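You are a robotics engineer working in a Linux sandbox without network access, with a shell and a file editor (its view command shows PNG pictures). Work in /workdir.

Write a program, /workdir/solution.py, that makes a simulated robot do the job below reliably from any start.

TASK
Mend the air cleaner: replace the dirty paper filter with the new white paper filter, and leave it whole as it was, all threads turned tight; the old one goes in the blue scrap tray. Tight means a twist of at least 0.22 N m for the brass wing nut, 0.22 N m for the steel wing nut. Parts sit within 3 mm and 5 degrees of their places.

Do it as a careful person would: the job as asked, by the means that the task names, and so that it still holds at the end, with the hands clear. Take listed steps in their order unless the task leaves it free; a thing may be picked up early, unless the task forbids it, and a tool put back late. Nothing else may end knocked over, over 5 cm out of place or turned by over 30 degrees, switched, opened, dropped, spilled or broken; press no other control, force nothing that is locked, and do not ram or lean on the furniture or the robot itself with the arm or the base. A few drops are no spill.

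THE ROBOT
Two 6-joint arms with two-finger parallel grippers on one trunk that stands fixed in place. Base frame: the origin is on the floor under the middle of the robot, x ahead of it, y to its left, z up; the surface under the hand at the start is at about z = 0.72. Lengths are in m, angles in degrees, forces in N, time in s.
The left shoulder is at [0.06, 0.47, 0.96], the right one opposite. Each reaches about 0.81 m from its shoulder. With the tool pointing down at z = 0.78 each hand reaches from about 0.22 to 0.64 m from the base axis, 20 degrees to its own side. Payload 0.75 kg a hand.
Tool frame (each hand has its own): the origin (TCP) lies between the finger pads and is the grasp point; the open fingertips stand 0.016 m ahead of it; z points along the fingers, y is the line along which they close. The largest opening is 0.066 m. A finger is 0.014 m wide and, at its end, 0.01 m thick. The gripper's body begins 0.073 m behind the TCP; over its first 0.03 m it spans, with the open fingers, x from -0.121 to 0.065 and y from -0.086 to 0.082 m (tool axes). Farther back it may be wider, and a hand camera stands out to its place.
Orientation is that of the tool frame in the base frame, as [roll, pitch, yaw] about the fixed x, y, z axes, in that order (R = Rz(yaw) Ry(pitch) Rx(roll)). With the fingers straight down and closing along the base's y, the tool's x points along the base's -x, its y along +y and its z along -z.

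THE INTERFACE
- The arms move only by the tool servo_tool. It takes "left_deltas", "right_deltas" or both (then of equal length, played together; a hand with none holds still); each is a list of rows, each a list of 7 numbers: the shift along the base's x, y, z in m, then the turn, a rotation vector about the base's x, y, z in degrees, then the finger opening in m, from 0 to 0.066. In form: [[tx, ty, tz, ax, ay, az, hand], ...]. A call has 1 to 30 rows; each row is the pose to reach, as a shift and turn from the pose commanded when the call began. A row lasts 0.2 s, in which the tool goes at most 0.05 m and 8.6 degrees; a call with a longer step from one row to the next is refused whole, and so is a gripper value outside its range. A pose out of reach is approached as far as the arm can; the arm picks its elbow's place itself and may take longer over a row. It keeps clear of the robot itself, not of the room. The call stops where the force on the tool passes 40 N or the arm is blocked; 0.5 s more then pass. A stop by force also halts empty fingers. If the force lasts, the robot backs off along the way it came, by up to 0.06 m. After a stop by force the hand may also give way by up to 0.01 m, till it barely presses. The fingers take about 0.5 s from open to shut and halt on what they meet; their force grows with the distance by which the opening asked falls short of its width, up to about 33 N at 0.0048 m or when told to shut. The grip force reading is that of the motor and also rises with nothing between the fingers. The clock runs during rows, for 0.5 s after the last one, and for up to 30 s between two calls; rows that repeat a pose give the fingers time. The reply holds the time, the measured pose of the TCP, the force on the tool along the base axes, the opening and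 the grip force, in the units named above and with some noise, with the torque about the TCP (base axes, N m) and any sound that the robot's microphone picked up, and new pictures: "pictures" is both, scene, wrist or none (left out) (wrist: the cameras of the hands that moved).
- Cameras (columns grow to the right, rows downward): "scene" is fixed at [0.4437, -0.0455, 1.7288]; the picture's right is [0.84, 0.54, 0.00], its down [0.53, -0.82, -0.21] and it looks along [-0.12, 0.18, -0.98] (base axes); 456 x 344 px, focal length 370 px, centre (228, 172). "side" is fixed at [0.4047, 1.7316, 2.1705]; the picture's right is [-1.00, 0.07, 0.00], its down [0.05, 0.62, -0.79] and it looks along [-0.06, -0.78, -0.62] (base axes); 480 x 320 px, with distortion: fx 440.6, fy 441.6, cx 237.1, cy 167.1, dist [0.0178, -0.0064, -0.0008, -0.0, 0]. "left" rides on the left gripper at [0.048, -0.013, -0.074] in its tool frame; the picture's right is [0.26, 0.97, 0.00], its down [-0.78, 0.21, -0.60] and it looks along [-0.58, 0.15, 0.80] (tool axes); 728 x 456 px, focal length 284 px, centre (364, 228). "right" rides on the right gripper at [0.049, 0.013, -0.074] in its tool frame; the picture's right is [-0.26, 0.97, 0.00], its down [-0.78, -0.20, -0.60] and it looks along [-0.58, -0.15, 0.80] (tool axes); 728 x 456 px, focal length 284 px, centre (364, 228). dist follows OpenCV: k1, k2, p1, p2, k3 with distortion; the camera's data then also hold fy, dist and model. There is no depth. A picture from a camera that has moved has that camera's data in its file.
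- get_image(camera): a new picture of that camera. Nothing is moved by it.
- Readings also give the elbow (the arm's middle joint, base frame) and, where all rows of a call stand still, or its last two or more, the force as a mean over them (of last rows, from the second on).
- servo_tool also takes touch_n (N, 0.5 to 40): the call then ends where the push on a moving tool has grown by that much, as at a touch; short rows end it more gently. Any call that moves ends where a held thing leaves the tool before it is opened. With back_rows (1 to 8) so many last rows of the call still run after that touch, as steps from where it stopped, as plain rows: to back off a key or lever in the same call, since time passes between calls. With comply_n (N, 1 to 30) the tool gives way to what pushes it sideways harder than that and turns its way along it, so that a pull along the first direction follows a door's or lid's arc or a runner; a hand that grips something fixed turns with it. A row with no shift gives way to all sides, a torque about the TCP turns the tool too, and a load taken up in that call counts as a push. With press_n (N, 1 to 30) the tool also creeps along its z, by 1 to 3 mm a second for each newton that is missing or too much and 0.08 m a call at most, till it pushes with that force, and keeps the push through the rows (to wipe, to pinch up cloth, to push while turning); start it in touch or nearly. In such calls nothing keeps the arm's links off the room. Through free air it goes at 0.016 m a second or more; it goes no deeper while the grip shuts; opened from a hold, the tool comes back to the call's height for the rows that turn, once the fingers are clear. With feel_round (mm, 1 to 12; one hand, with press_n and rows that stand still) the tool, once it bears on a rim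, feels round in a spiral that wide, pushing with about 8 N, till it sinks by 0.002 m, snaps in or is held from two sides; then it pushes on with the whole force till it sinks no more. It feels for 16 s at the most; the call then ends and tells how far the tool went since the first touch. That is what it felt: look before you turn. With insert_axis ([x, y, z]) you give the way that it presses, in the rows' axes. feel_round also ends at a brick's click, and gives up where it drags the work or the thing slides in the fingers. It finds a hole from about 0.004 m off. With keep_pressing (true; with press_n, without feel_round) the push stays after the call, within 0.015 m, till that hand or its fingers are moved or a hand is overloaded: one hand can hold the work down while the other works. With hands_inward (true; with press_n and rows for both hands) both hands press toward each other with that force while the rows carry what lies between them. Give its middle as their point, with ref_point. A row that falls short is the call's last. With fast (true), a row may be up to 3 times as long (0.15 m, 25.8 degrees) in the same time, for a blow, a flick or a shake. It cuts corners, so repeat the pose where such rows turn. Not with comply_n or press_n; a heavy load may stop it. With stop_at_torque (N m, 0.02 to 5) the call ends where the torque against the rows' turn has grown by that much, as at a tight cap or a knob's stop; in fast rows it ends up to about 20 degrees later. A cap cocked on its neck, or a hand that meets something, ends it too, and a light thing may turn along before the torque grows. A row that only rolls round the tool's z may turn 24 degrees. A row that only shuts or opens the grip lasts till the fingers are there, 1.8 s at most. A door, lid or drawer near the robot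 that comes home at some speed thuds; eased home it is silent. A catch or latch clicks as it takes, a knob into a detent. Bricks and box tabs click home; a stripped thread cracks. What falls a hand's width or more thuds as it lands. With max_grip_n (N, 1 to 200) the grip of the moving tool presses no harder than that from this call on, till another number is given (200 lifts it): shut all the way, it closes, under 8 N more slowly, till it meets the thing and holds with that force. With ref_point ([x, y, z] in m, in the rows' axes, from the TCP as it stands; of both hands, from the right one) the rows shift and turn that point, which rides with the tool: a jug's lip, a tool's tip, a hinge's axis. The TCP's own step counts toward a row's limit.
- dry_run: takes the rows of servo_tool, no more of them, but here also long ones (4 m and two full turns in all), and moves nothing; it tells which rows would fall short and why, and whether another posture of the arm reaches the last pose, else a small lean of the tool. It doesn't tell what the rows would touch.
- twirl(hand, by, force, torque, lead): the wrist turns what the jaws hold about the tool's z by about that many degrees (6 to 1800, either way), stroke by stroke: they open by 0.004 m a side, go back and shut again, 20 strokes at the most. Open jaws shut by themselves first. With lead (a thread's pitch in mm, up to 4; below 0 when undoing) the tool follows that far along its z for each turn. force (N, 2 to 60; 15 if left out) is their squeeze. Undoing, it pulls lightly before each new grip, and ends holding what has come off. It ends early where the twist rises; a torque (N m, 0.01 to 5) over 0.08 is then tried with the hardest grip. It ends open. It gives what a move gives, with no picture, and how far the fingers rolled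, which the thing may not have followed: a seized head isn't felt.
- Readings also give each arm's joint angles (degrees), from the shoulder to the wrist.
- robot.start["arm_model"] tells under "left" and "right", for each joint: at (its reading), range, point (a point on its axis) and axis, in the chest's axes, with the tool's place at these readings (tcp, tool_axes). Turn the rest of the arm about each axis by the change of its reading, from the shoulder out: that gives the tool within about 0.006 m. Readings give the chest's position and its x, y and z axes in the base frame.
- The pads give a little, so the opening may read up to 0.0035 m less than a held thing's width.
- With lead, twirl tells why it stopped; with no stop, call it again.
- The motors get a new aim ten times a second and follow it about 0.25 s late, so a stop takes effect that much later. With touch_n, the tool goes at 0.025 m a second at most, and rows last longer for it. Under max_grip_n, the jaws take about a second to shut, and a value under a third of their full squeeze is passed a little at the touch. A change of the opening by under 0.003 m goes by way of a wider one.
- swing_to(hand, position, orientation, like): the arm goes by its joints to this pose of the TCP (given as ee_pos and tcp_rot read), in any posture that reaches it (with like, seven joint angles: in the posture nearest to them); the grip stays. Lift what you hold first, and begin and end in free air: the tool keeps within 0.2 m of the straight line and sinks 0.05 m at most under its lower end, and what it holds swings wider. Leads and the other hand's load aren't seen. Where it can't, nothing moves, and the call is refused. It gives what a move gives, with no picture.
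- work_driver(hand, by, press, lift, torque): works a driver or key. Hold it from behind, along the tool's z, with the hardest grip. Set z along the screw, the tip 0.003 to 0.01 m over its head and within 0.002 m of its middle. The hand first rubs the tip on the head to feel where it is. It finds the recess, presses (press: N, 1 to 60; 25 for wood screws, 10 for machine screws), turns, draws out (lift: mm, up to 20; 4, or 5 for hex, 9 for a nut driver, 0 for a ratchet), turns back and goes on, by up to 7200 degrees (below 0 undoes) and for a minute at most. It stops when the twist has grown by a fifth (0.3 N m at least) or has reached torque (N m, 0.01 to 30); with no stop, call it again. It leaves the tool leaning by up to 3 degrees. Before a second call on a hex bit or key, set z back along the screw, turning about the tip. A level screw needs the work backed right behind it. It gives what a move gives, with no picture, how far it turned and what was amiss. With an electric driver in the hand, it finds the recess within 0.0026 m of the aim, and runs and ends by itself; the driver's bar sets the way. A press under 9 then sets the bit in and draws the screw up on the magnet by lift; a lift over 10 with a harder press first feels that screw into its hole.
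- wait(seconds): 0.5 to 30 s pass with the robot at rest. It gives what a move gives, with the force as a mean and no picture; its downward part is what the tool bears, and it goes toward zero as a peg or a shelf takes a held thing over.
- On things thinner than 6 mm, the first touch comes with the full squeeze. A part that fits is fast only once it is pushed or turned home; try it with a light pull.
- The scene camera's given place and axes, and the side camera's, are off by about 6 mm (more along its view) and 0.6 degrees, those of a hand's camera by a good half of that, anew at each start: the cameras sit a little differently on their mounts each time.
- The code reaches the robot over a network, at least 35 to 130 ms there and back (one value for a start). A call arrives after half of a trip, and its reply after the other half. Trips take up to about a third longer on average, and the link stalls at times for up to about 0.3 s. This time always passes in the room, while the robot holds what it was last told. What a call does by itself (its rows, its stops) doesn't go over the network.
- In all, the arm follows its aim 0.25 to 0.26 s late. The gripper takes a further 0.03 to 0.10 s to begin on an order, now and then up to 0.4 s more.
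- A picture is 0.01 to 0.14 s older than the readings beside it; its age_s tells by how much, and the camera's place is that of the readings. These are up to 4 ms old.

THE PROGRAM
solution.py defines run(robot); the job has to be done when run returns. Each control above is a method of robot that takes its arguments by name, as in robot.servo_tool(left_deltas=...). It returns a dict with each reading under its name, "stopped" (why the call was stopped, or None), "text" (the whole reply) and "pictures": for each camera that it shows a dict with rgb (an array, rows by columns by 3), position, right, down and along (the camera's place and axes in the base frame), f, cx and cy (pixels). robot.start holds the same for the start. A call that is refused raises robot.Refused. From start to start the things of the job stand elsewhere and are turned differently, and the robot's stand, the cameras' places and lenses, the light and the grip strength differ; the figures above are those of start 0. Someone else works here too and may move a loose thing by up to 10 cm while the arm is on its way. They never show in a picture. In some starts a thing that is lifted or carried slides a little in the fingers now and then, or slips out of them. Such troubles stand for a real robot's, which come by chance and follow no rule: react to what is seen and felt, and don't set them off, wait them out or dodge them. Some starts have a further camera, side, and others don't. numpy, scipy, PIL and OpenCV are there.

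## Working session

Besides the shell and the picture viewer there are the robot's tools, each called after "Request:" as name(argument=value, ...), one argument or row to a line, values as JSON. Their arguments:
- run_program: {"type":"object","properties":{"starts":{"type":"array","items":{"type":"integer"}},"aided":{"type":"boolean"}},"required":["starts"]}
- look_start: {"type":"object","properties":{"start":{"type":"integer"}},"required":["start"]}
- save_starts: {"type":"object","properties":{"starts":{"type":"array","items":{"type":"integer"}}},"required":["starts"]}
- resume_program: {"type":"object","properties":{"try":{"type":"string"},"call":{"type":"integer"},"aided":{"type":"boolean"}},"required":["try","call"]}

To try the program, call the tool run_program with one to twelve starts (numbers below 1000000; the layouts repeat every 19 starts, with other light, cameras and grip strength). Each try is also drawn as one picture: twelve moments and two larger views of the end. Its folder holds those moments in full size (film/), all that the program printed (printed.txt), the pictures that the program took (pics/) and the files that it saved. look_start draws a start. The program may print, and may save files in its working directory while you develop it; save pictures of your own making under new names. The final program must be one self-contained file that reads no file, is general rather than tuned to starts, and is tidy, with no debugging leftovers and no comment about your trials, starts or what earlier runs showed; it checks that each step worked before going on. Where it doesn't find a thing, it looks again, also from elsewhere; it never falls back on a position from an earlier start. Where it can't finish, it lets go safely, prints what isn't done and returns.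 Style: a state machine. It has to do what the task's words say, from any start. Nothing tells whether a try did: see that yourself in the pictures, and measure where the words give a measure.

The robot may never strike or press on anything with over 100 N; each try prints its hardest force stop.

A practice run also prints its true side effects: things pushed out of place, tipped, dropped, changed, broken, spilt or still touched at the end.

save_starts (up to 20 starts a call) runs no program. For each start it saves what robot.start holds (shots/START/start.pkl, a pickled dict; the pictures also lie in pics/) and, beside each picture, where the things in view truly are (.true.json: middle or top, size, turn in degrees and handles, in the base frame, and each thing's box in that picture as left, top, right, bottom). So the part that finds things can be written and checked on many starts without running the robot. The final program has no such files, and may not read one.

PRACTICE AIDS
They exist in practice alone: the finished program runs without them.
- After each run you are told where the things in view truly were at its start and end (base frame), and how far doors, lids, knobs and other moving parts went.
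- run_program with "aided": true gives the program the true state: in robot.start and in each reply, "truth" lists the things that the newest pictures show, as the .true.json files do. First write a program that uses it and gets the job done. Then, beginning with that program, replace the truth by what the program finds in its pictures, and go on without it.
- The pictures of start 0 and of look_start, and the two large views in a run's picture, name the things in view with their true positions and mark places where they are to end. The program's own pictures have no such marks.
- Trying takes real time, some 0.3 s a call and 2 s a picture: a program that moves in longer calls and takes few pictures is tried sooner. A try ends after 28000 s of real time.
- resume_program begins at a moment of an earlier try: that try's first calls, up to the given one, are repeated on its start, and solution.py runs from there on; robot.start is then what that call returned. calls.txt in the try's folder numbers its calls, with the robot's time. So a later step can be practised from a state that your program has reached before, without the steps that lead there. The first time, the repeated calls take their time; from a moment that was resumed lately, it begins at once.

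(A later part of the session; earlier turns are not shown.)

```bash
cd /workdir && cat src/j_job.py
```

```text
# ---------------------------------------------------------------- the job

TIGHT_TWIST = 0.45  # N m beyond the wrist's own friction
MOST_TROUBLES = MOST_DETOURS = 8  # with any one part
NO_POINTS = np.zeros((0, 3))


class State(Enum):
    SURVEY = auto()
    CHOOSE = auto()
    GRASP = auto()
    UNSCREW = auto()
    LIFT_OFF = auto()
    SET_DOWN = auto()
    PICK_UP = auto()
    PUT_ON = auto()
    TIGHTEN = auto()
    CHECK = auto()
    RECOVER = auto()
    LEAVE = auto()
    END = auto()


class Job:
    """The state machine. Each state is a method that returns the next state or raises Trouble."""

    def __init__(self, robot):
        self.link = Link(robot)
        self.hands = [Hand(self.link, side) for side in ("left", "right")]
        self.cleaner, self.bench = Cleaner(), Bench()
        self.planner = Planner(self.hands, self.cleaner, self.bench)
        self.part = self.plan = self.first_scene = None
        self.finished = set()  # the parts that are where they are to end
        self.troubles, self.detours = Counter(), Counter()
        self.surveyed = False
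        self.state = self.failed = State.SURVEY

    @property
    def hand(self):
        return self.plan.hand

    @property
    def fitting(self):
        return OLD_FILTER in self.finished

    def step(self):
        try:
            self.state = getattr(self, self.state.name.lower())()
        except Exception as trouble:
            print(f"{self.state.name}: {trouble}")
            self.troubles[self.part] += 1
            if self.plan:
                self.planner.failures[self.part, self.hand, self.plan.lean] += 1
            self.surveyed = False
            if self.state is not State.RECOVER:
                self.failed = self.state
            self.state = State.LEAVE if self.troubles[self.part] > MOST_TROUBLES else State.RECOVER

    # ------------------------------------------------------------ looking round and choosing

    def survey(self):
        """Finds the cleaner, the tray and the loose parts whose places aren't known, and maps the bench."""
        for hand in self.hands:
            hand.rest()
        self.surveyed = True
        scene = View(self.link.call("get_image", camera="scene")["pictures"]["scene"])
        if self.first_scene is None:
            rough = found(standing_fits(scene, self.cleaner.thing, Pose([0.45, 0, BENCH_Z]), 0.42, 0.003))
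            if rough is None:
                raise Trouble("the cleaner is not to be seen")
            self.cleaner.pose = Pose(rough.pos, about_z(rough.yaw))
        lost = self.forget(self.part)
        views = []
        for hand in reversed(self.hands):
            self.use(hand)
            for ahead, aside in ((-0.03, 0.14), (0.06, 0.3)):
                point = self.cleaner.pose.pos + [ahead, aside * hand.outward, 0.3]
                hand.go(hand.chain.eased(grasp_pose(point, 0, 0)))
                if ahead < 0 and lost and self.cleaner.bears(hand, lost):
                    return State.CHOOSE
                views.append(self.inspect(hand) if ahead < 0 else hand.look())
        if self.first_scene is None:
            self.first_scene = scene
            scene.camera = scene.camera.shifted((self.cleaner.pose.pos - rough.pos) * [1, 1, 0])
        scene.camera = self.first_scene.camera
        if not self.fitting:
            self.bench.tray = self.sighting([scene] + views, TRAY) or self.bench.tray
            if self.bench.tray is None:
                raise Trouble("the tray is not to be seen")
        for part in (NEW_FILTER, *TAKING_ORDER):
            if part not in (*self.cleaner.parts, *self.bench.standing, *self.finished):
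                self.bench.standing[part] = self.search(part, scene, views)
        self.bench.draw([scene] + views, self.cleaner.pose)
        return State.CHOOSE

    def forget(self, part):
        """Gives up what is known of an unfinished part's place. Returns the part if it may be on the stud."""
        if part is None or part in self.finished or self.bench.standing.pop(part, None):
            return None
        self.cleaner.parts.pop(part, None)
        return part

    def sighting(self, views, thing):
        """The pose in which a thing seems to stand anywhere on the bench, going by some pictures, or None."""
        middle = Pose([*self.cleaner.pose.pos[:2], BENCH_Z])
        pose = found(entry for view in views for entry in standing_fits(view, thing, middle, 0.45))
        return pose and Pose([*pose.pos[:2], BENCH_Z], about_z(pose.yaw))

    def search(self, part, scene, views):
        """Finds a loose part. It looks from close by wherever the bench has changed, wherever the part seems to be
        and round the cleaner, first with the nearer hand and then with the other."""
        middle = self.cleaner.pose.pos
        points = self.bench.changes(self.first_scene, scene, middle)[:5]
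        if pose := self.sighting(views + [scene], part):
            points.append(pose.pos)
        for rank in range(len(self.hands)):
            fits = (entry for point in points + [middle] for entry in self.look_over(point, rank, part))
            if pose := found(fits, 0.78 if part.is_round else 0.7, 0.86):
                return pose
        raise Trouble(f"the {part.name} is not to be seen")

    def look_over(self, point, rank, part):
        """Fits of a part round a point, as one of the hands sees it from above."""
        hand = sorted(self.hands, key=lambda hand: np.linalg.norm(point - hand.chain.shoulder))[rank]
        heading = hand.chain.azimuth(point)
        over = hand.chain.eased(grasp_pose([*point[:2], BENCH_Z] + about_z(heading) @ [-0.045, 0, 0.235], heading, 0))
        if hand.chain.reaches(over):
            self.use(hand)
            hand.go(over)
            for pose, support in loose_fits(hand.look(), part, point, 0.09):
                others = [self.cleaner.pose, *self.bench.standing.values()]
                if all(np.linalg.norm((pose.at(part.middle) - other.pos)[:2]) > part.radius for other in others):
                    yield pose, support

    def choose(self):
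        """Picks the next part, the hand for it and its way."""
        on = self.cleaner.parts
        if not self.surveyed:
            return State.SURVEY
        if self.fitting:
            self.part = next((part for part in FITTING_ORDER if part not in self.finished), None)
        else:
            self.part = next((part for part in TAKING_ORDER if part in on), OLD_FILTER)
        if self.part is None:
            return State.LEAVE
        needs_hand = self.part.is_round == (self.failed is State.CHECK)  # to be seated anew, or to be tightened
        if self.fitting and self.part in on and self.cleaner.seats(self.part) and not needs_hand:
            return State.CHECK
        for kept_free in (self.kept_free(), NO_POINTS):
            if plan := self.plan_for(self.part, kept_free) or self.plan_detour(self.part, kept_free):
                self.plan = plan
                return State.GRASP if self.part in on else State.PICK_UP
        raise Trouble(f"no hand can take the {self.part.name} to its next place")

    @property
    def tray_spots(self):
        return self.bench.tray.at(grid([0, -0.012, 0.012], [0, -0.012, 0.012], [0.004]))

    def plan_for(self, part, kept_free):
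        """The direct way for a part, if there is one. The cover always comes to the cleaner from the bench."""
        if part is OLD_FILTER:
            return self.planner.to_bench(part, self.tray_spots)
        if (part is NEW_FILTER or self.fitting) and not (part is COVER and part in self.cleaner.parts):
            return self.planner.to_cleaner(part)
        return self.planner.to_bench(part, self.bench.spots(part, self.cleaner.pose, kept_free))

    def plan_detour(self, part, kept_free):
        """A way to a spot from which the other hand, or the same in another posture, can take a part on."""
        takers = list(self.planner.at_cleaner(part))
        if part is OLD_FILTER:
            takers = [(hand, lean) for hand in self.hands for lean in (20, 30, 0)
                      if self.planner.at_bench(hand, lean, part, self.tray_spots)]
        if self.detours[part] >= MOST_DETOURS:
            return None
        spots = self.bench.spots(part, self.cleaner.pose, kept_free)
        plan = self.planner.to_takers(part, spots, takers) or self.planner.turned_round(part, spots)
        self.detours[part] += plan is not None
        return plan

    def kept_free(self):
        """Points that will be needed for the parts that have the least choice of places."""
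        points = NO_POINTS
        for part in (OLD_FILTER, NEW_FILTER, BRASS_NUT):
            plan = part not in self.finished and part is not self.part and self.plan_for(part, points)
            for stop in (plan.take, plan.leave) if plan else ():
                spot = self.cleaner.pose.pos + UP * part.seat if stop.spot is None else stop.spot
                tool = grasp_pose(spot + UP * part.pad, stop.heading, plan.lean)
                round_it = spot + circle(part.radius + 0.02, 0, 16)[0]
                points = np.vstack([points, tool.at(hand_outline(part.opening)), round_it])
        return points

    def use(self, hand):
        for other in self.hands:
            if other is not hand:
                other.rest()

    def inspect(self, hand):
        """Looks at the cleaner, and farther round its place if it isn't there."""
        view = self.cleaner.inspect(hand)
        if view is None:
            if pose := found(standing_fits(hand.look(), self.cleaner.thing, self.cleaner.pose, 0.13, 0.008)):
                self.cleaner.pose = pose
                view = self.cleaner.inspect(hand)
        if view is None:
            raise Trouble("the cleaner is not where it was")
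        return view

    def see_on_cleaner(self):
        self.inspect(self.hand)
        part, pose = self.part, self.cleaner.parts[self.part]
        if part.pitch:
            pose = Pose(UP * np.clip(pose.pos[2] - 0.001, part.seat, part.seat + part.travel), about_z(pose.yaw))
        return self.cleaner.pose @ pose

    def see_on_bench(self):
        pose = found(fits_near(self.hand.look(), self.part, self.bench.standing[self.part]))
        if pose is None:
            raise Trouble(f"the {self.part.name} is not where it was")
        self.bench.standing[self.part] = pose
        return pose

    # ------------------------------------------------------------ taking hold

    def take_hold(self, pose, see):
        """Closes in on a part, looking again on the way down, and grips it."""
        hand, part = self.hand, self.part
        self.use(hand)
        hand.opening = part.opening
        way, above = self.way_off(pose), part.height - part.pad + 0.014 if part.is_round else 0.012
        if self.plan.take.slanting:
            above += 0.015
        first = max(0.07, BENCH_Z + STUD_TOP + 0.03 - pose.at(UP * part.pad)[2]) if part in self.cleaner.parts else 0.09
        for gap in [first, above + 0.02] + [above] * 4:
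            goal = hand.chain.eased(self.grasp_at(pose).shifted(way * gap), 0.595)
            (hand.go if gap == first else hand.move)(goal)
            before, pose = pose, see()
            if np.linalg.norm(pose.pos - before.pos) > 0.025:
                raise Trouble(f"the {part.name} has been moved")
            if gap == above and np.linalg.norm(pose.pos - before.pos) < 0.004:
                break
        else:
            raise Trouble(f"the {part.name} is seen at a new place each time")
        point = pose.at(UP * part.pad)
        hand.trim(PAD, point + way * ((hand.pose.at(PAD) - point) @ way), 0.001)
        unhindered = hand.slide(Pose(point - hand.pose.rot @ PAD, hand.pose.rot), 0.008)
        if (hand.pose.at(PAD) - point) @ way > (0.009 if unhindered else 0.005):
            raise Trouble(f"the fingers do not get down beside the {part.name}")
        hand.trim(PAD, point, 0.0006, 0.002 if part.is_round else 0.0011)
        hand.grip(0, part.squeeze)
        self.correct_grip()
        hand.part, hand.hold = part, hand.pose.inverse() @ pose
        hand.hold.pos[1] = 0
        hand.relax()

    def correct_grip(self):
        """Takes a nut anew, higher or lower, where the fingers have closed on what is under it or over it."""
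        hand, part = self.hand, self.part
        for _ in range(0 if part.is_round else 3):
            if hand.grips(part):
                break
            rise = np.copysign(0.0025, hand.read("width") - part.width)
            hand.grip(part.opening)
            hand.nudge(rise)
            hand.grip(0, part.squeeze)
        if not hand.grips(part):
            raise Trouble(f"the fingers did not close on the {part.name} as they should")

    def grasp_at(self, pose):
        heading = self.plan.take.heading
        spin = wrap(pose.yaw - heading, 180) if self.part.pitch and self.part in self.cleaner.parts else 0
        return grasp_pose(pose.at(UP * self.part.pad), heading, self.plan.lean, spin, pose.axis if pose.tilted else UP)

    def way_off(self, pose):
        """The direction from which the hand comes to a part."""
        return -self.grasp_at(pose).axis if self.plan.take.slanting else UP

    def carry_on(self):
        self.hand.see_hold(self.hand.look())
        return State.PUT_ON if self.plan.leave.spot is None else State.SET_DOWN

    def grasp(self):
        """Grips the uppermost part on the cleaner."""
        self.take_hold(self.cleaner.place_of(self.part), self.see_on_cleaner)
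        del self.cleaner.parts[self.part]
        if self.part.is_round:
            return State.LIFT_OFF
        return State.TIGHTEN if self.fitting and self.failed is not State.CHECK else State.UNSCREW

    def pick_up(self):
        """Takes a part from the bench. The cover will hide the cleaner, so for it the hand first measures the cleaner
        from where it will hold it."""
        hand, part = self.hand, self.part
        if part is COVER and self.plan.leave.spot is None:
            self.use(hand)
            hand.go(grasp_pose(self.on_axis(STUD_TOP + 0.035), self.plan.leave.heading, self.plan.lean))
            self.inspect(hand)
        self.take_hold(self.bench.standing[part], self.see_on_bench)
        way = unit(self.way_off(self.bench.standing.pop(part)) + 0.2 * UP)
        hand.move(hand.pose.shifted(way * 0.03 / way[2]), step=0.01)
        return self.carry_on()

    def let_go(self):
        """Opens the fingers and draws them off upward. Returns where the part was left."""
        hand = self.hand
        pose, hand.part = hand.part and hand.held, None
        hand.relax()
        hand.grip(self.part.opening)
        hand.move(hand.raised(hand.pose, min(hand.pose.pos[2] + 0.035, 1.0)), step=0.008)
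        return pose

    # ------------------------------------------------------------ nuts

    def regrip(self, roll, rise):
        """Takes the nut, which has risen so far from its seat, anew half a turn further back. The hand is kept
        on its axis, and takes it the deeper the more room there is under it."""
        hand, nut = self.hand, self.part
        height = self.cleaner.pose.pos[2] + nut.seat + nut.pad + 0.7 * np.clip(rise, 0, nut.travel)
        middle = hand.chain.forward(hand.command - hand.lag.mean(0)).pos
        shift = 0.3 * (hand.pose.pos - middle) * [1, 1, 0] * (not hand.adrift)
        shift[2] = np.clip(0.5 * (height - hand.pose.at(PAD)[2]), -0.0015, 0.0015)
        rows = [(1.04 * roll * share, 0, nut.opening) for share in np.linspace(0, 1, 10)]
        hand.spin(rows + [(roll, 1, nut.opening)] * 2 + [(roll, 1, 0)], shift, max_grip_n=nut.squeeze)
        self.correct_grip()

    def turn_to(self, roll, pace, torque):
        """Turns the held nut till the last joint is at an angle. Returns whether a stop on torque ended that."""
        change = roll - self.hand.command[ROLL]
        shares = np.linspace(0, 1, int(abs(change) / pace) + 2)[1:]
        return self.hand.spin([(change * share, 0, 0) for share in shares], stop_at_torque=torque)

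    def undo_to(self, roll, torques):
        """Turns the held nut loose till the last joint is at an angle. Where it binds, it is turned back a little
        and tried again, slowly and with the next of some torques."""
        for torque in torques:
            if not self.turn_to(roll, 22 if torque < 0.3 else 8, torque):
                return
            self.hand.relax()
            self.turn_to(self.hand.command[ROLL] + 25, 8, 0.3)
        raise Trouble(f"the {self.part.name} jams")

    def unscrew(self):
        """Turns a nut off its thread. It is off after enough turns, or as soon as it rises with the hand."""
        hand, nut = self.hand, self.part
        rises = np.arange(min(self.height - nut.seat, nut.travel), nut.travel + 1.6 * nut.pitch, nut.pitch / 2)
        for rise in rises:
            if rise > rises[0]:
                self.regrip(180, rise)
            taken, may_be_tight = hand.pose.pos[2], rise < rises[0] + 0.7 * nut.pitch and rise < nut.travel / 2
            self.undo_to(0 if rise == rises[-1] else -90, (0.8, 0.8) if may_be_tight else (0.25, 0.3, 0.3, 0.5, 0.8))
            if (lifted := hand.pose.pos[2] - taken) > 0.0028:
                break
        hand.hold = hand.pose.inverse() @ self.cleaner.pose @ Pose(UP * (nut.seat + nut.travel + lifted))
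        hand.hold.pos[:2] = 0
        return State.LIFT_OFF

    def tighten(self):
        """Runs the held nut down its thread and turns it tight."""
        hand, nut = self.hand, self.part
        rise, friction = min(self.height - nut.seat, nut.travel), []
        for _ in range(int(2 * nut.travel / nut.pitch) + 8):
            stopped = self.turn_to(90, 9, 0.1)
            idle = float(np.clip(np.median(friction or [0.1]), 0.03, 0.2))
            if (stopped or hand.twist > idle + 0.12) and self.creep(idle):
                break
            friction.append(hand.twist)
            if hand.command[ROLL] > 70:
                rise -= nut.pitch / 2
                self.regrip(-180, rise)
        else:
            raise Trouble(f"the {nut.name} does not come tight")
        hand.grip(nut.opening)
        self.let_go()
        return State.CHECK

    def creep(self, idle):
        """Turns on in small steps till the twist is high enough. Returns False if the nut still runs freely."""
        hand, free = self.hand, 0
        while free < 3 and hand.command[ROLL] < 165:
            self.correct_grip()
            missing = idle + TIGHT_TWIST - hand.twist
            if missing < 0:
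                return True
            free = free + 1 if hand.twist < idle + 0.05 else 0
            hand.spin([(min(0.8 + 7 * missing, 3.5), 0, 0)] * 2)
        return False

    # ------------------------------------------------------------ along the stud

    def on_axis(self, height, offset=(0, 0)):
        """The point for the held part's origin at a height on the cleaner. The sleeve follows the filter till it is
        on its seat."""
        filter_on = self.part is SLEEVE and (self.cleaner.parts.get(OLD_FILTER) or self.cleaner.parts.get(NEW_FILTER))
        middle = filter_on.pos[:2] if filter_on and height > SLEEVE.seat else np.zeros(2)
        return self.cleaner.pose.at([*(middle + offset), height])

    @property
    def height(self):
        """How high the held part's origin is on the cleaner."""
        return self.hand.held.pos[2] - self.cleaner.pose.pos[2]

    def slide_to(self, height, step=0.007):
        return self.hand.slide(self.hand.carrying(self.on_axis(height), self.hand.pose.rot), step)

    def pass_gate(self, gate):
        """Takes the held part up or down through a gate, feeling round it if need be. Returns whether it passed."""
        hand, way = self.hand, np.sign(gate.beyond)
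        round_about = 1.3 * gate.play * circle(1.0, 0, 6)[0][[0, 2, 4, 1, 3, 5], :2]
        for offset in np.vstack([np.zeros((3, 2)), round_about]):
            hand.move(hand.carrying(self.on_axis(gate.height - way * 0.0045, offset), hand.pose.rot), step=0.005)
            self.cleaner.inspect(hand, 0.006)
            point = hand.hold.at(UP * gate.mouth)
            hand.trim(point, self.on_axis(gate.height + gate.mouth, offset), min(0.0005, 0.35 * gate.play))
            hand.dip(point, gate.height + gate.beyond - self.height)
            if way * (self.height - gate.height - gate.through) > 0:
                return True
        return False

    def lift_off(self):
        """Lifts the held part off the stud."""
        hand, part = self.hand, self.part
        if self.plan.take.slanting:
            hand.move(hand.carrying(self.on_axis(self.height + 0.012), hand.pose.rot), step=0.002, learn=False)
        self.cleaner.inspect(hand, 0.006)
        caught = part is SLEEVE and self.height < SLEEVE_EXIT.height + 0.002 and not self.pass_gate(SLEEVE_EXIT)
        if caught or not self.slide_to(STUD_TOP + 0.012):
            raise Trouble(f"the {part.name} does not come off")
        return self.carry_on()

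    def look_past(self, rot):
        """Looks at the cleaner past the held part, from where the fingers hide the least of it. For the cover this
        only shows whether the cleaner has been moved, as it was measured better beforehand."""
        hand, known, sag = self.hand, self.cleaner.pose, self.hand.sag
        aside = unit(rot[:, 1] * [1, 1, 0]) * 0.11
        aside *= np.sign(aside @ (hand.chain.shoulder - known.pos))
        tools = [hand.chain.eased(hand.carrying(self.on_axis(STUD_TOP + 0.025) + about_z(yaw) @ aside, rot))
                 for yaw in span(60, 30)]
        hand.go(max(tools, key=lambda tool: hand.would_see(tool, self.cleaner.thing.shape, known)))
        self.inspect(hand)
        if self.part is COVER and np.linalg.norm(self.cleaner.pose.pos - known.pos) < 0.02:
            self.cleaner.pose, hand.sag = known, sag

    def put_on(self):
        """Takes the held part down the stud to its seat, or a nut to the start of its thread."""
        hand, part, plan = self.hand, self.part, self.plan
        rot = grasp_pose(np.zeros(3), plan.leave.heading, plan.lean).rot
        if part.is_round:
            self.look_past(rot)
        hand.go(hand.chain.eased(hand.carrying(self.on_axis(STUD_TOP + 0.025), rot), 0.595))
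        if part.is_round:
            self.cleaner.inspect(hand, 0.008)
        else:
            self.inspect(hand)
        hand.move(hand.carrying(self.on_axis(STUD_TOP + 0.01), rot), step=0.01)
        rest = part.seat + part.travel
        for gate in part.gates:
            for height in (0.155, 0.125, gate.height + 0.008):
                if gate.height + 0.007 < height < min(self.height - 0.003, STUD_TOP):
                    if not self.slide_to(height):
                        raise Trouble(f"the {part.name} meets something on the cleaner")
                    self.cleaner.inspect(hand, 0.008)
            if not self.pass_gate(gate) and self.height > rest + 0.006:
                raise Trouble(f"the {part.name} does not pass along the stud")
        if part is not SLEEVE and (self.height < rest + 0.012 or self.slide_to(rest + 0.01)):
            self.slide_to(rest - 0.007, 0.004)
        if self.height > rest + (0.0045 if part.pitch else 0.006):
            raise Trouble(f"the {part.name} does not go down to its seat")
        if part.pitch:
            hand.relax()
            return State.TIGHTEN
        if part is SLEEVE:
            hand.relax()
            hand.trim(hand.hold.pos, self.cleaner.pose.at(UP * self.height), 0.0007)
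        self.let_go()
        return State.CHECK

    def check(self):
        """Sees that the part just fitted sits where it belongs. A round part's height shows best from the side."""
        hand, foot = next(hand for hand in self.hands if not hand.resting), self.cleaner.pose.pos
        if self.part.is_round:
            heading = hand.chain.azimuth(foot) + (0, 30, -30)[self.troubles[self.part] % 3]
            hand.go(hand.chain.eased(grasp_pose(foot + about_z(heading) @ [-0.09, 0, 0.22], heading, 0)))
        if not (self.cleaner.bears(hand, self.part) and self.cleaner.seats(self.part)):
            raise Trouble(f"the {self.part.name} is not on its seat")
        self.finished.add(self.part)
        return State.CHOOSE

    # ------------------------------------------------------------ on the bench

    def set_down(self):
        """Puts the held part on its spot, the dirty filter in the tray."""
        hand, part, spot, axis = self.hand, self.part, self.plan.leave.spot, self.plan.leave.axis
        scrap = part is OLD_FILTER and np.linalg.norm(spot - self.bench.tray.pos) < 0.025
        rot = grasp_pose(np.zeros(3), self.plan.leave.heading, self.plan.lean, axis=axis).rot
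        hand.go(hand.carrying(spot + UP * 0.055, rot, axis))
        view = hand.look()
        hand.see_hold(view)
        if scrap:
            tray = find_tray(view.behind(part.shape, hand.held), self.bench.tray, 0.03)
            if tray is None:
                raise Trouble("the tray is not where it was")
            spot = spot + (tray.pos - self.bench.tray.pos) * [1, 1, 0]
        hand.move(hand.carrying(spot + UP * 0.04, rot, axis))
        if not hand.slide(hand.carrying(spot + UP * 0.012, rot, axis), 0.01):
            raise Trouble(f"something is in the way of the {part.name}")
        if hand.slide(hand.carrying(spot - UP * 0.02, rot, axis), 0.003):
            raise Trouble(f"nothing bears the {part.name}")
        self.bench.standing[part] = Pose(self.let_go().pos, tilt_onto(UP, axis))
        if abs(self.plan.lean) > STEEP:
            return State.SURVEY
        pose = self.see_on_bench()
        if scrap:
            if hand.look().behind(part.shape, pose).share(pose.at(circle(0.036, 0.002)[0]), NO_SHIFT, blue)[0] < 0.7:
                raise Trouble(f"the {part.name} is not in the tray")
            self.finished.add(part)
        return State.CHOOSE

    # ------------------------------------------------------------ trouble and the end

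    def recover(self):
        """Gets the hand out of trouble. A part that it still holds is tried again or put down; else all is looked
        at anew."""
        hand = self.plan and self.hand
        if hand and hand.has_part:
            on_stud = np.linalg.norm((hand.held.pos - self.cleaner.pose.pos)[:2]) < 0.015 and self.height < STUD_TOP
            if self.failed is State.PUT_ON and (not on_stud or self.slide_to(STUD_TOP + 0.012)):
                again = self.troubles[self.part] % 2 and self.part is not COVER
                return State.PUT_ON if again else self.find_other_spot()
            if not on_stud:
                return self.find_other_spot()
            if self.part.is_round:
                self.slide_to(self.part.seat - 0.007)
        if hand and not hand.resting:
            if not hand.has_part:
                hand.grip(self.part.opening)
            self.let_go()
        return State.SURVEY

    def find_other_spot(self):
        if self.plan.leave.spot is not None:
            self.bench.shun(self.plan.leave.spot)
        for kept_free in (self.kept_free(), NO_POINTS):
            spots = self.bench.spots(self.part, self.cleaner.pose, kept_free)
            if leave := self.planner.at_bench(self.hand, self.plan.lean, self.part, spots):
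                self.plan.leave = leave
                return State.SET_DOWN
        raise Trouble(f"there is no room for the {self.part.name}")

    def leave(self):
        """Puts down whatever is still held, takes the hands away and tells what isn't done."""
        for hand in self.hands:
            with suppress(Exception):
                if hand.has_part and hand.slide(hand.pose.shifted(UP * (BENCH_Z - 0.02 - hand.held.pos[2])), 0.008):
                    continue
                hand.part = None
                hand.grip(WIDE)
                hand.rest()
        missing = [part.name for part in (OLD_FILTER, *FITTING_ORDER) if part not in self.finished]
        print("not done: " + ", ".join(missing) if missing else "the air cleaner is mended")
        return State.END


def run(robot):
    job = Job(robot)
    while job.state is not State.END:
        job.step()
```

```bash
cd /workdir && cat src/h_world.py src/i_plan.py
```

```text
# ---------------------------------------------------------------- the cleaner and the bench

TAKING_ORDER = (STEEL_NUT, COVER, SLEEVE, BRASS_NUT, OLD_FILTER)
FITTING_ORDER = (NEW_FILTER, BRASS_NUT, SLEEVE, COVER, STEEL_NUT)


class Cleaner:
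    """Where the cleaner stands, and the poses of the parts on it in its own frame."""

    def __init__(self):
        self.pose = None
        self.parts = {part: Pose(UP * part.seat) for part in reversed(TAKING_ORDER)}

    @property
    def showing(self):
        return [part for part in self.parts if COVER not in self.parts or part in (COVER, STEEL_NUT)]

    def shape(self, parts):
        return sum((part.shape.placed(self.parts[part]) for part in parts), Shape())

    @property
    def thing(self):
        """The cleaner as it looks now."""
        top = next((part for part in (COVER, OLD_FILTER, NEW_FILTER) if part in self.parts), None)
        if top is None:
            return BASE
        paints = [(radius, z + top.seat, *rest) for radius, z, *rest in top.paints] + BASE.paints[1:]
        return Thing(BASE.name, BASE.shape + self.shape(self.showing), BASE.radius, top.seat + top.height,
                     top.rings, paints, is_round=False)

    @property
    def posts(self):
        """The room that the cleaner takes, as upright cylinders: (middle, radius, low, high)."""
        sizes = [(NECK, 0, 0.062), (BASE.radius, 0.062, 0.07), (0.012, 0.07, STUD_TOP)]
        sizes += [(part.radius, pose.pos[2], pose.pos[2] + part.height) for part, pose in self.parts.items()]
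        return [(self.pose.pos, *size) for size in sizes]

    def place_of(self, part):
        return self.pose @ self.parts[part]

    def seats(self, part):
        pos = self.parts[part].pos
        return np.linalg.norm(pos[:2]) < 0.0026 and abs(pos[2] - part.seat) < 0.0017 and not self.parts[part].tilted

    def fits(self, view, across, tilt):
        """Fits of the cleaner in a hand camera's picture, from the narrowest search to the widest."""
        thing = self.thing
        firm, top = set(thing.shape.names) - {"wings", "foam"}, UP * thing.height
        if tilt < 3:
            yield fit(view, thing.shape, self.pose, top, across / 2, (tilt / 2, tilt / 2, 1.5), (4, 3, 2, 2), firm)
            yield from locate(view, thing.shape, self.pose, top, across, tilt, firm)
        yield from locate(view, thing.shape, self.pose, top, across, max(tilt, 3), firm, thing.rings)

    def find(self, view, across, tilt, least):
        """The cleaner's pose in a hand camera's picture, or None if it has less than the least support."""
        pose, top = found(self.fits(view, across, tilt), least, 0.9), UP * self.thing.height
        if pose is None:
            return None
        view = view.behind(self.shape(self.showing), pose)
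        kept, turned = (fit(view, BASE.shape, start, top, 0.0006, (0.3, 0.3, 1), (2, 2))
                        for start in (pose, best_yaw(view, BASE.shape, pose, NO_SHIFT, ["plate"], 3)))
        return turned[0] if turned[1] > kept[1] + 0.1 else kept[0]

    def inspect(self, hand, across=0.015):
        """Measures the cleaner, its parts and the held part in a new picture. Returns the picture if it shows
        the cleaner."""
        view = hand.look()
        if hand.part:
            hand.see_hold(view.behind(self.thing.shape, self.pose))
            view = view.behind(hand.part.shape, hand.held)
        pose = self.find(view, *((across, 1.5) if hand.levelled else (0.055, 7)), 0.8 if hand.part is COVER else 0.6)
        if pose is None:
            return None
        for part in self.showing:
            if self.parts[part].tilted:
                self.see_crooked(view, pose, part, self.parts[part], (0, 5), span(0.005, 0.0015), span(0.004, 0.004))
            else:
                self.see_part(view, pose, part, self.parts[part].pos[2] + span(0.003, 0.001))
        seen = hand.pose.inverse() @ pose
        hand.level(pose.axis)
        self.pose, hand.levelled, view.camera = hand.pose @ seen, True, hand.pose @ hand.mount
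        return view

    def without(self, part):
        """The shape of all that shows of the cleaner but one part."""
        return BASE.shape + self.shape([other for other in self.showing if other is not part])

    def see_part(self, view, base, part, heights, least=0.58, tilt=0.3):
        """Measures a part that is nearly upright on the stud, near one of some heights. Returns whether it is there."""
        view = view.behind(self.without(part), base)
        guess, pivot, slack = base @ Pose(UP * np.mean(heights)), UP * part.pad, 0.003 if part.is_round else 0.0005
        shifts = grid(span(slack, 0.0006), span(slack, 0.0006), heights - np.mean(heights)) @ base.rot.T
        if part.is_round:
            starts = likely_poses(view, part.shape, guess, shifts, 0.0012, count=5)
        else:
            starts = [best_yaw(view, part.shape, guess, shifts, step=6)]
        pose, support = best_of(fit(view, part.shape, start, pivot, (0.001, 0.001, 0.002), (tilt, tilt, 5),
                                    (4, 3, 2, 2) if tilt > 1 else (3, 2, 2)) for start in starts)
        seen = support > least and part.painted(view, pose, NO_SHIFT, 1)[0][0]
        if seen:
            self.parts[part] = base.inverse() @ pose
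        return seen

    def see_crooked(self, view, base, part, guess, tilts, across, rises):
        """Measures a round part that may hang askew on the stud. Returns whether it is there."""
        view, guesses = view.behind(self.without(part), base), tippings(base @ guess, part.middle, tilts)
        pose = found(tilted_fits(view, part, guesses, grid(across, across, rises)), 0.7, 0.88)
        seen = pose is not None and pose.tilted
        if seen:
            self.parts[part] = base.inverse() @ pose
        return seen

    def bears(self, hand, part):
        """Looks whether a part is on the stud, and how it sits against the rest of the cleaner. The cover may be
        cocked on the flange's rim."""
        self.parts[part] = Pose(UP * part.seat)
        view, heights = self.inspect(hand) or hand.look(), np.arange(part.seat, STUD_TOP, 0.0012)
        past, rest = view.behind(part.shape, self.place_of(part)), self.without(part)
        base, support = fit(past, rest, self.pose, UP * 0.1, 0.003, (1.5, 1.5, 2), (3, 2, 2))
        base = found(locate(past, rest, self.pose, UP * 0.06, 0.005, 3), support + 0.03, 0.95) or base
        if not (part.is_round and (self.see_part(view, base, part, heights, 0.8, 2.5 if part is COVER else 0.3) or
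                                   self.see_crooked(view, base, part, Pose(), (0, 10, 20, 30),
                                                    span(0.022, 0.002), heights[::6])) or
                self.see_part(view, base, part, heights)):
            del self.parts[part]
        return part in self.parts


class Bench:
    """A map of the bench: where it is bare, how high the rest may be, and which parts stand on it."""

    CELL = 0.005
    XS, YS = np.arange(0.1, 0.85, CELL), np.arange(-0.8, 0.8, CELL)

    def __init__(self):
        self.cells = grid(self.XS, self.YS, [BENCH_Z]).reshape(len(self.XS), len(self.YS), 3)
        self.bare = self.blue = self.heights = self.room = self.tray = None
        self.bulky = True
        self.standing = {}

    def draw(self, views, cleaner):
        """Makes the map from pictures."""
        bare, glare, other, self.blue = np.zeros((4, *self.cells.shape[:2]), bool)
        beside = np.abs(self.distance_to(cleaner.pos) - 0.14) < 0.03
        for view in views:
            pixels = view.project(self.cells)
            r, g, b = np.moveaxis(view.sample(pixels), -1, 0)
            seen = view.clear(pixels) & (unit(view.camera.pos - self.cells)[..., 2] > 0.55)
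            wood = seen & wooden(r, g, b)
            if (known := wood & (beside | bare)).any():
                wood &= g > 0.75 * np.percentile(g[known], 60)
                bare |= wood & ~glaring(r, g, b)
                glare |= wood
                other |= seen & ~wood
            self.blue |= seen & blue(r, g, b)
        patches = cv2.connectedComponents(cv2.medianBlur((bare | glare & ~other).astype(np.uint8), 3))[1]
        self.bare = patches == np.argmax(np.bincount(patches.ravel(), minlength=2)[1:]) + 1
        self.reckon_heights(cleaner)
        self.room = cv2.distanceTransform(np.pad(self.bare, 1).astype(np.uint8), cv2.DIST_L2, 5)[1:-1, 1:-1] * self.CELL

    def reckon_heights(self, cleaner):
        taken = (np.cumsum(self.bare, axis=0) > 0) & ~self.bare & (self.distance_to(cleaner.pos) > 0.11)
        for part, pose in self.standing.items():
            taken &= self.distance_to(pose.at(part.middle)) > part.radius + 0.03
        clutter = self.bulky & taken & ~self.blue & (self.distance_to(cleaner.pos) > 0.16)
        self.bulky = cv2.morphologyEx(clutter.astype(np.uint8), cv2.MORPH_OPEN, np.ones((17, 17), np.uint8)) > 0
        plate = np.all(np.abs(cleaner.inverse().at(self.cells)[..., :2]) < [0.075, 0.055], axis=2)
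        heights = np.select([self.bulky, self.blue, taken, plate], [0.25, 0.038, 0.055, PLATE_TOP - 0.005], -0.005)
        self.heights = cv2.dilate(heights.astype(np.float32), cv2.getStructuringElement(cv2.MORPH_ELLIPSE, (5, 5)))

    def changes(self, before, after, cleaner):
        """The places, away from the cleaner and the known parts, at which two pictures of a fixed camera differ,
        the nearest to the cleaner first."""
        pixels = after.project(self.cells)
        change = np.log((after.sample(pixels) + 20) / (after.sample(pixels, before.soft) + 20))
        differs = (np.abs(change - np.median(change, axis=(0, 1))).max(2) > 0.15) & after.clear(pixels)
        differs &= self.distance_to(cleaner) > 0.075
        for part, pose in self.standing.items():
            differs &= self.distance_to(pose.at(part.middle)) > part.radius + 0.3 * part.height + 0.01
        count, patches = cv2.connectedComponents(differs.astype(np.uint8))
        places = [self.cells[patches == patch].mean(0) for patch in range(1, count) if (patches == patch).sum() > 3]
        return sorted(places, key=lambda place: np.linalg.norm(place - cleaner))

    def shun(self, spot):
        self.room = np.minimum(self.room, self.distance_to(spot) - 0.02)

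    def distance_to(self, point):
        return np.linalg.norm(self.cells[..., :2] - point[:2], axis=-1)

    def admits(self, hand, tool, part, posts=(), margin=0.02):
        """Whether a hand, open for a part, is clear of the robot's deck, the things on the bench, the dirty filter's
        place in the tray and some further posts (middle, radius, low, high), even if it is tilted by a few degrees
        more than it reads."""
        points = tool.at(hand_outline(part.opening, margin < 0.02))
        wrist = hand.chain.wrist(tool) + hand.chain.shoulder
        if np.any((points[:, 0] < 0.165) & (points[:, 2] < 0.915)) or (wrist[0] < 0.275 and wrist[2] < 0.98):
            return False
        heights = points[:, 2] - BENCH_Z - 0.06 * np.linalg.norm((points - tool.pos)[:, :2], axis=1)
        rows, cols = np.round((points[:, :2] - [self.XS[0], self.YS[0]]) / self.CELL).astype(int).T
        if np.any(heights < self.heights[rows.clip(0, len(self.XS) - 1), cols.clip(0, len(self.YS) - 1)]):
            return False
        others = [(pose.at(other.middle), other.radius + 0.025 * pose.tilted, 0, other.height)
                  for other, pose in ({OLD_FILTER: self.tray} | self.standing).items() if other is not part]
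        return not any(np.any((np.linalg.norm(points[:, :2] - middle[:2], axis=1) < radius + margin) &
                              (heights > low - 0.015) & (heights < high + 0.008))
                       for middle, radius, low, high in [*others, *posts])

    def spots(self, part, cleaner, kept_free):
        """Bare places for a part, best first: near the cleaner, with room round them, and out of the way of
        the points that are kept free."""
        room = self.room.copy()
        for other, pose in self.standing.items():
            if other is not part:
                room = np.minimum(room, self.distance_to(pose.at(other.middle)) - other.radius - 0.02)
        for point in kept_free[kept_free[:, 2] < BENCH_Z + part.height + 0.018]:
            room = np.minimum(room, self.distance_to(point))
        spare = (room - part.radius)[::3, ::3]
        cost = self.distance_to(cleaner.pos)[::3, ::3] - 4 * np.minimum(spare, 0.05)
        good = spare > 0.014
        return self.cells[::3, ::3][good][np.argsort(cost[good])]


# ---------------------------------------------------------------- choosing a hand and its postures

STEEP = 46  # the greatest lean in which a part is taken to the cleaner or the tray


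@dataclass
class Stop:
    """A place at which a hand takes or leaves a part: a spot on the bench, or the cleaner. The hand comes
    from above, or along its fingers if it is `slanting`."""
    heading: float
    spot: np.ndarray = None
    slanting: bool = False
    axis: np.ndarray = field(default_factory=UP.copy)


@dataclass
class Plan:
    """How one hand carries a part from one stop to another. The lean is that against the part's axis."""
    hand: Hand
    lean: float
    take: Stop
    leave: Stop


class Planner:
    """Finds hands, leans, headings and spots that are within reach and clear of everything."""

    def __init__(self, hands, cleaner, bench):
        self.hands, self.cleaner, self.bench = hands, cleaner, bench
        self.failures = Counter()  # by part, hand and lean

    def at_cleaner(self, part):
        """The hands and leans in which a part can be held from its seat to above the stud, best first,
        each with its stop."""
        if part.pitch:
            postures, stretch = [(-lean, 0) for lean in (0, 2, 4, 6, 8, 10)], 0.595
        else:
            leans = (20, 46) if part is COVER else (20, 28, 35, 40)  # in between, the cover hides all of the cleaner
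            postures = [(lean, 180 + twist) for lean in leans for twist in (-25, 25, -45, 45, -65, 65)]
            postures, stretch = postures + [(0, twist) for twist in (0, -30, 30, -60, 60, -90, 90)], STRETCH
        foot, stops = self.cleaner.pose.pos, {}
        places = [Pose(foot + UP * z) for z in (part.seat, STUD_TOP + (0.004 if part.pitch else 0.012))]
        if crooked := part in self.cleaner.parts and self.cleaner.parts[part].tilted:
            places.append(self.cleaner.place_of(part))
        for lean, twist in postures:
            for hand in sorted(self.hands, key=lambda hand: np.linalg.norm(foot - hand.chain.shoulder)):
                heading = hand.chain.azimuth(foot) + twist
                tools = [grasp_pose(place.at(UP * part.pad), heading, lean, axis=place.axis) for place in places]
                if all(hand.chain.reaches(tool, stretch) and (part.pitch or self.bench.admits(hand, tool, part))
                       for tool in tools):
                    stops.setdefault((hand, lean), Stop(heading, slanting=crooked))
        return stops

    def suits(self, hand, tool, part, slanting, margin):
        """Whether a hand can come down to a pose on the bench, touching nothing and with its wrist well bent."""
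        chain, way = hand.chain, -tool.axis if slanting else UP
        near = [tool.shifted(way * gap) for gap in (-0.01, 0.06)]
        posts = self.cleaner.posts if slanting else [(self.cleaner.pose.pos, BASE.radius, 0, STUD_TOP)]
        if not (all(chain.reaches(pose, 0.6 - margin) for pose in near) and
                all(self.bench.admits(hand, tool.shifted(way * gap), part, posts, margin) for gap in (0, 0.04))):
            return False
        angles = np.array([chain.inverse(pose) for pose in near + [hand.raised(near[1], z) for z in (0.92, 1.02)]])
        return angles[:, WRIST].min() > 15 and np.abs(angles[:, [FOREARM, ROLL]]).max() < 166

    def at_bench(self, hand, lean, part, spots, margin=0.012):
        """The first of some spots at which a hand can stand a part up."""
        near = np.linalg.norm((spots - hand.chain.shoulder)[:, :2], axis=1) < 0.58 + abs(lean) / 300
        for spot in spots[near][:120]:
            for heading in self.headings(hand, lean, spot):
                if self.suits(hand, grasp_pose(spot + UP * part.pad, heading, lean), part, False, margin):
                    return Stop(heading, spot)
        return None

    @staticmethod
    def headings(hand, lean, spot):
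        """Headings all round, the handiest first."""
        return hand.chain.azimuth(spot) + (155 if lean > 0 else 0) + np.array(sorted(np.arange(-180, 180, 15), key=abs))

    def at_loose(self, hand, lean, part, pose, margin, slanting):
        """The stop at which a hand can hold a part that is on the bench in some pose: with the fingers closing
        nearly level, and across a nut's wings."""
        axis, spot = pose.axis if pose.tilted else UP, np.array([*pose.pos[:2], max(pose.pos[2] + 0.003, BENCH_Z)])
        headings = self.headings(hand, lean, spot)
        if not part.is_round:
            ends = sorted((pose.yaw, pose.yaw + 180), key=lambda end: abs(wrap(end - headings[0])))
            headings = [end + twist for twist in sorted(span(48 if slanting else 16, 8), key=abs) for end in ends]
        tools = {heading: grasp_pose(spot + axis * part.pad, heading, lean, axis=axis) for heading in headings}
        for heading in sorted(tools, key=lambda heading: round(abs(tools[heading].rot[2, 1]), 1)):
            if abs(tools[heading].rot[2, 1]) < 0.5 and self.suits(hand, tools[heading], part, slanting, margin):
                return Stop(heading, spot, slanting, axis)
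        return None

    def takes(self, part):
        """The hands and leans in which a part can be taken from where it is, each with its stop. The best come first,
        for a nut the most upright, unless they have failed twice."""
        stops = self.at_cleaner(part) if part in self.cleaner.parts else self.from_bench(part)
        ranks = {(hand, lean): (self.failures[part, hand, lean] // 2, abs(lean) * part.pitch) for hand, lean in stops}
        return {posture: stops[posture] for posture in sorted(stops, key=ranks.get)}

    def from_bench(self, part):
        usual = [*self.at_cleaner(part), *((hand, lean) for lean in (20, 0, 30, -20, -35) for hand in self.hands)]
        leans = [35, 25, -45, 40, -52, 50, -60, 60, -70, 70, -77]
        if part is not COVER:
            leans += [85, 100, -100, 115, -115, 130, -130]
        steep = [(hand, lean) for lean in leans for hand in self.hands]
        pose, stops = self.bench.standing[part], {}
        for slanting in (True,) if pose.tilted else (False, True):
            for margin in (0.02, 0.008):
                for posture in usual + steep * slanting:
                    if posture not in stops and (stop := self.at_loose(*posture, part, pose, margin, slanting)):
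                        stops[posture] = stop
            if stops:
                break
        return stops

    def to_cleaner(self, part):
        leaves = self.at_cleaner(part)
        return next((Plan(*posture, take, leaves[posture]) for posture, take in self.takes(part).items()
                     if posture in leaves), None)

    def to_bench(self, part, spots, steepest=STEEP):
        takes = self.takes(part)
        return next((Plan(hand, lean, take, leave) for margin in (0.024, 0.012) for (hand, lean), take in takes.items()
                     if abs(lean) <= steepest and (leave := self.at_bench(hand, lean, part, spots, margin))), None)

    def to_takers(self, part, spots, takers):
        """A way to one of the spots at which one of some hands, each with its lean, can take a part on."""
        good = [any(self.at_bench(*posture, part, spot[None], 0.02) for posture in takers) for spot in spots[:100]]
        return self.to_bench(part, spots[:100][good], 90)

    def turned_round(self, part, spots):
        """A way to lay a part that has fallen over on one of the spots with its top toward the robot, as it has
        to lie to be stood up."""
        pose, takes = self.bench.standing.get(part), self.takes(part)
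        for spot, taker, twist in product(spots[:240:5] if pose and pose.tilted else (), self.hands, (0, -40, 40)):
            middle, swing = pose.at(part.middle), bearing(taker.chain.shoulder - spot) + twist - bearing(pose.axis)
            laid = pose.turned(about_z(swing), middle).shifted((spot - middle) * [1, 1, 0])
            if any(self.at_loose(taker, lean, part, laid, 0.024, True) for lean in (40, 50)):
                for posture, take in takes.items():
                    if leave := self.at_loose(*posture, part, laid, 0.012, True):
                        return Plan(*posture, take, leave)
        return None
```

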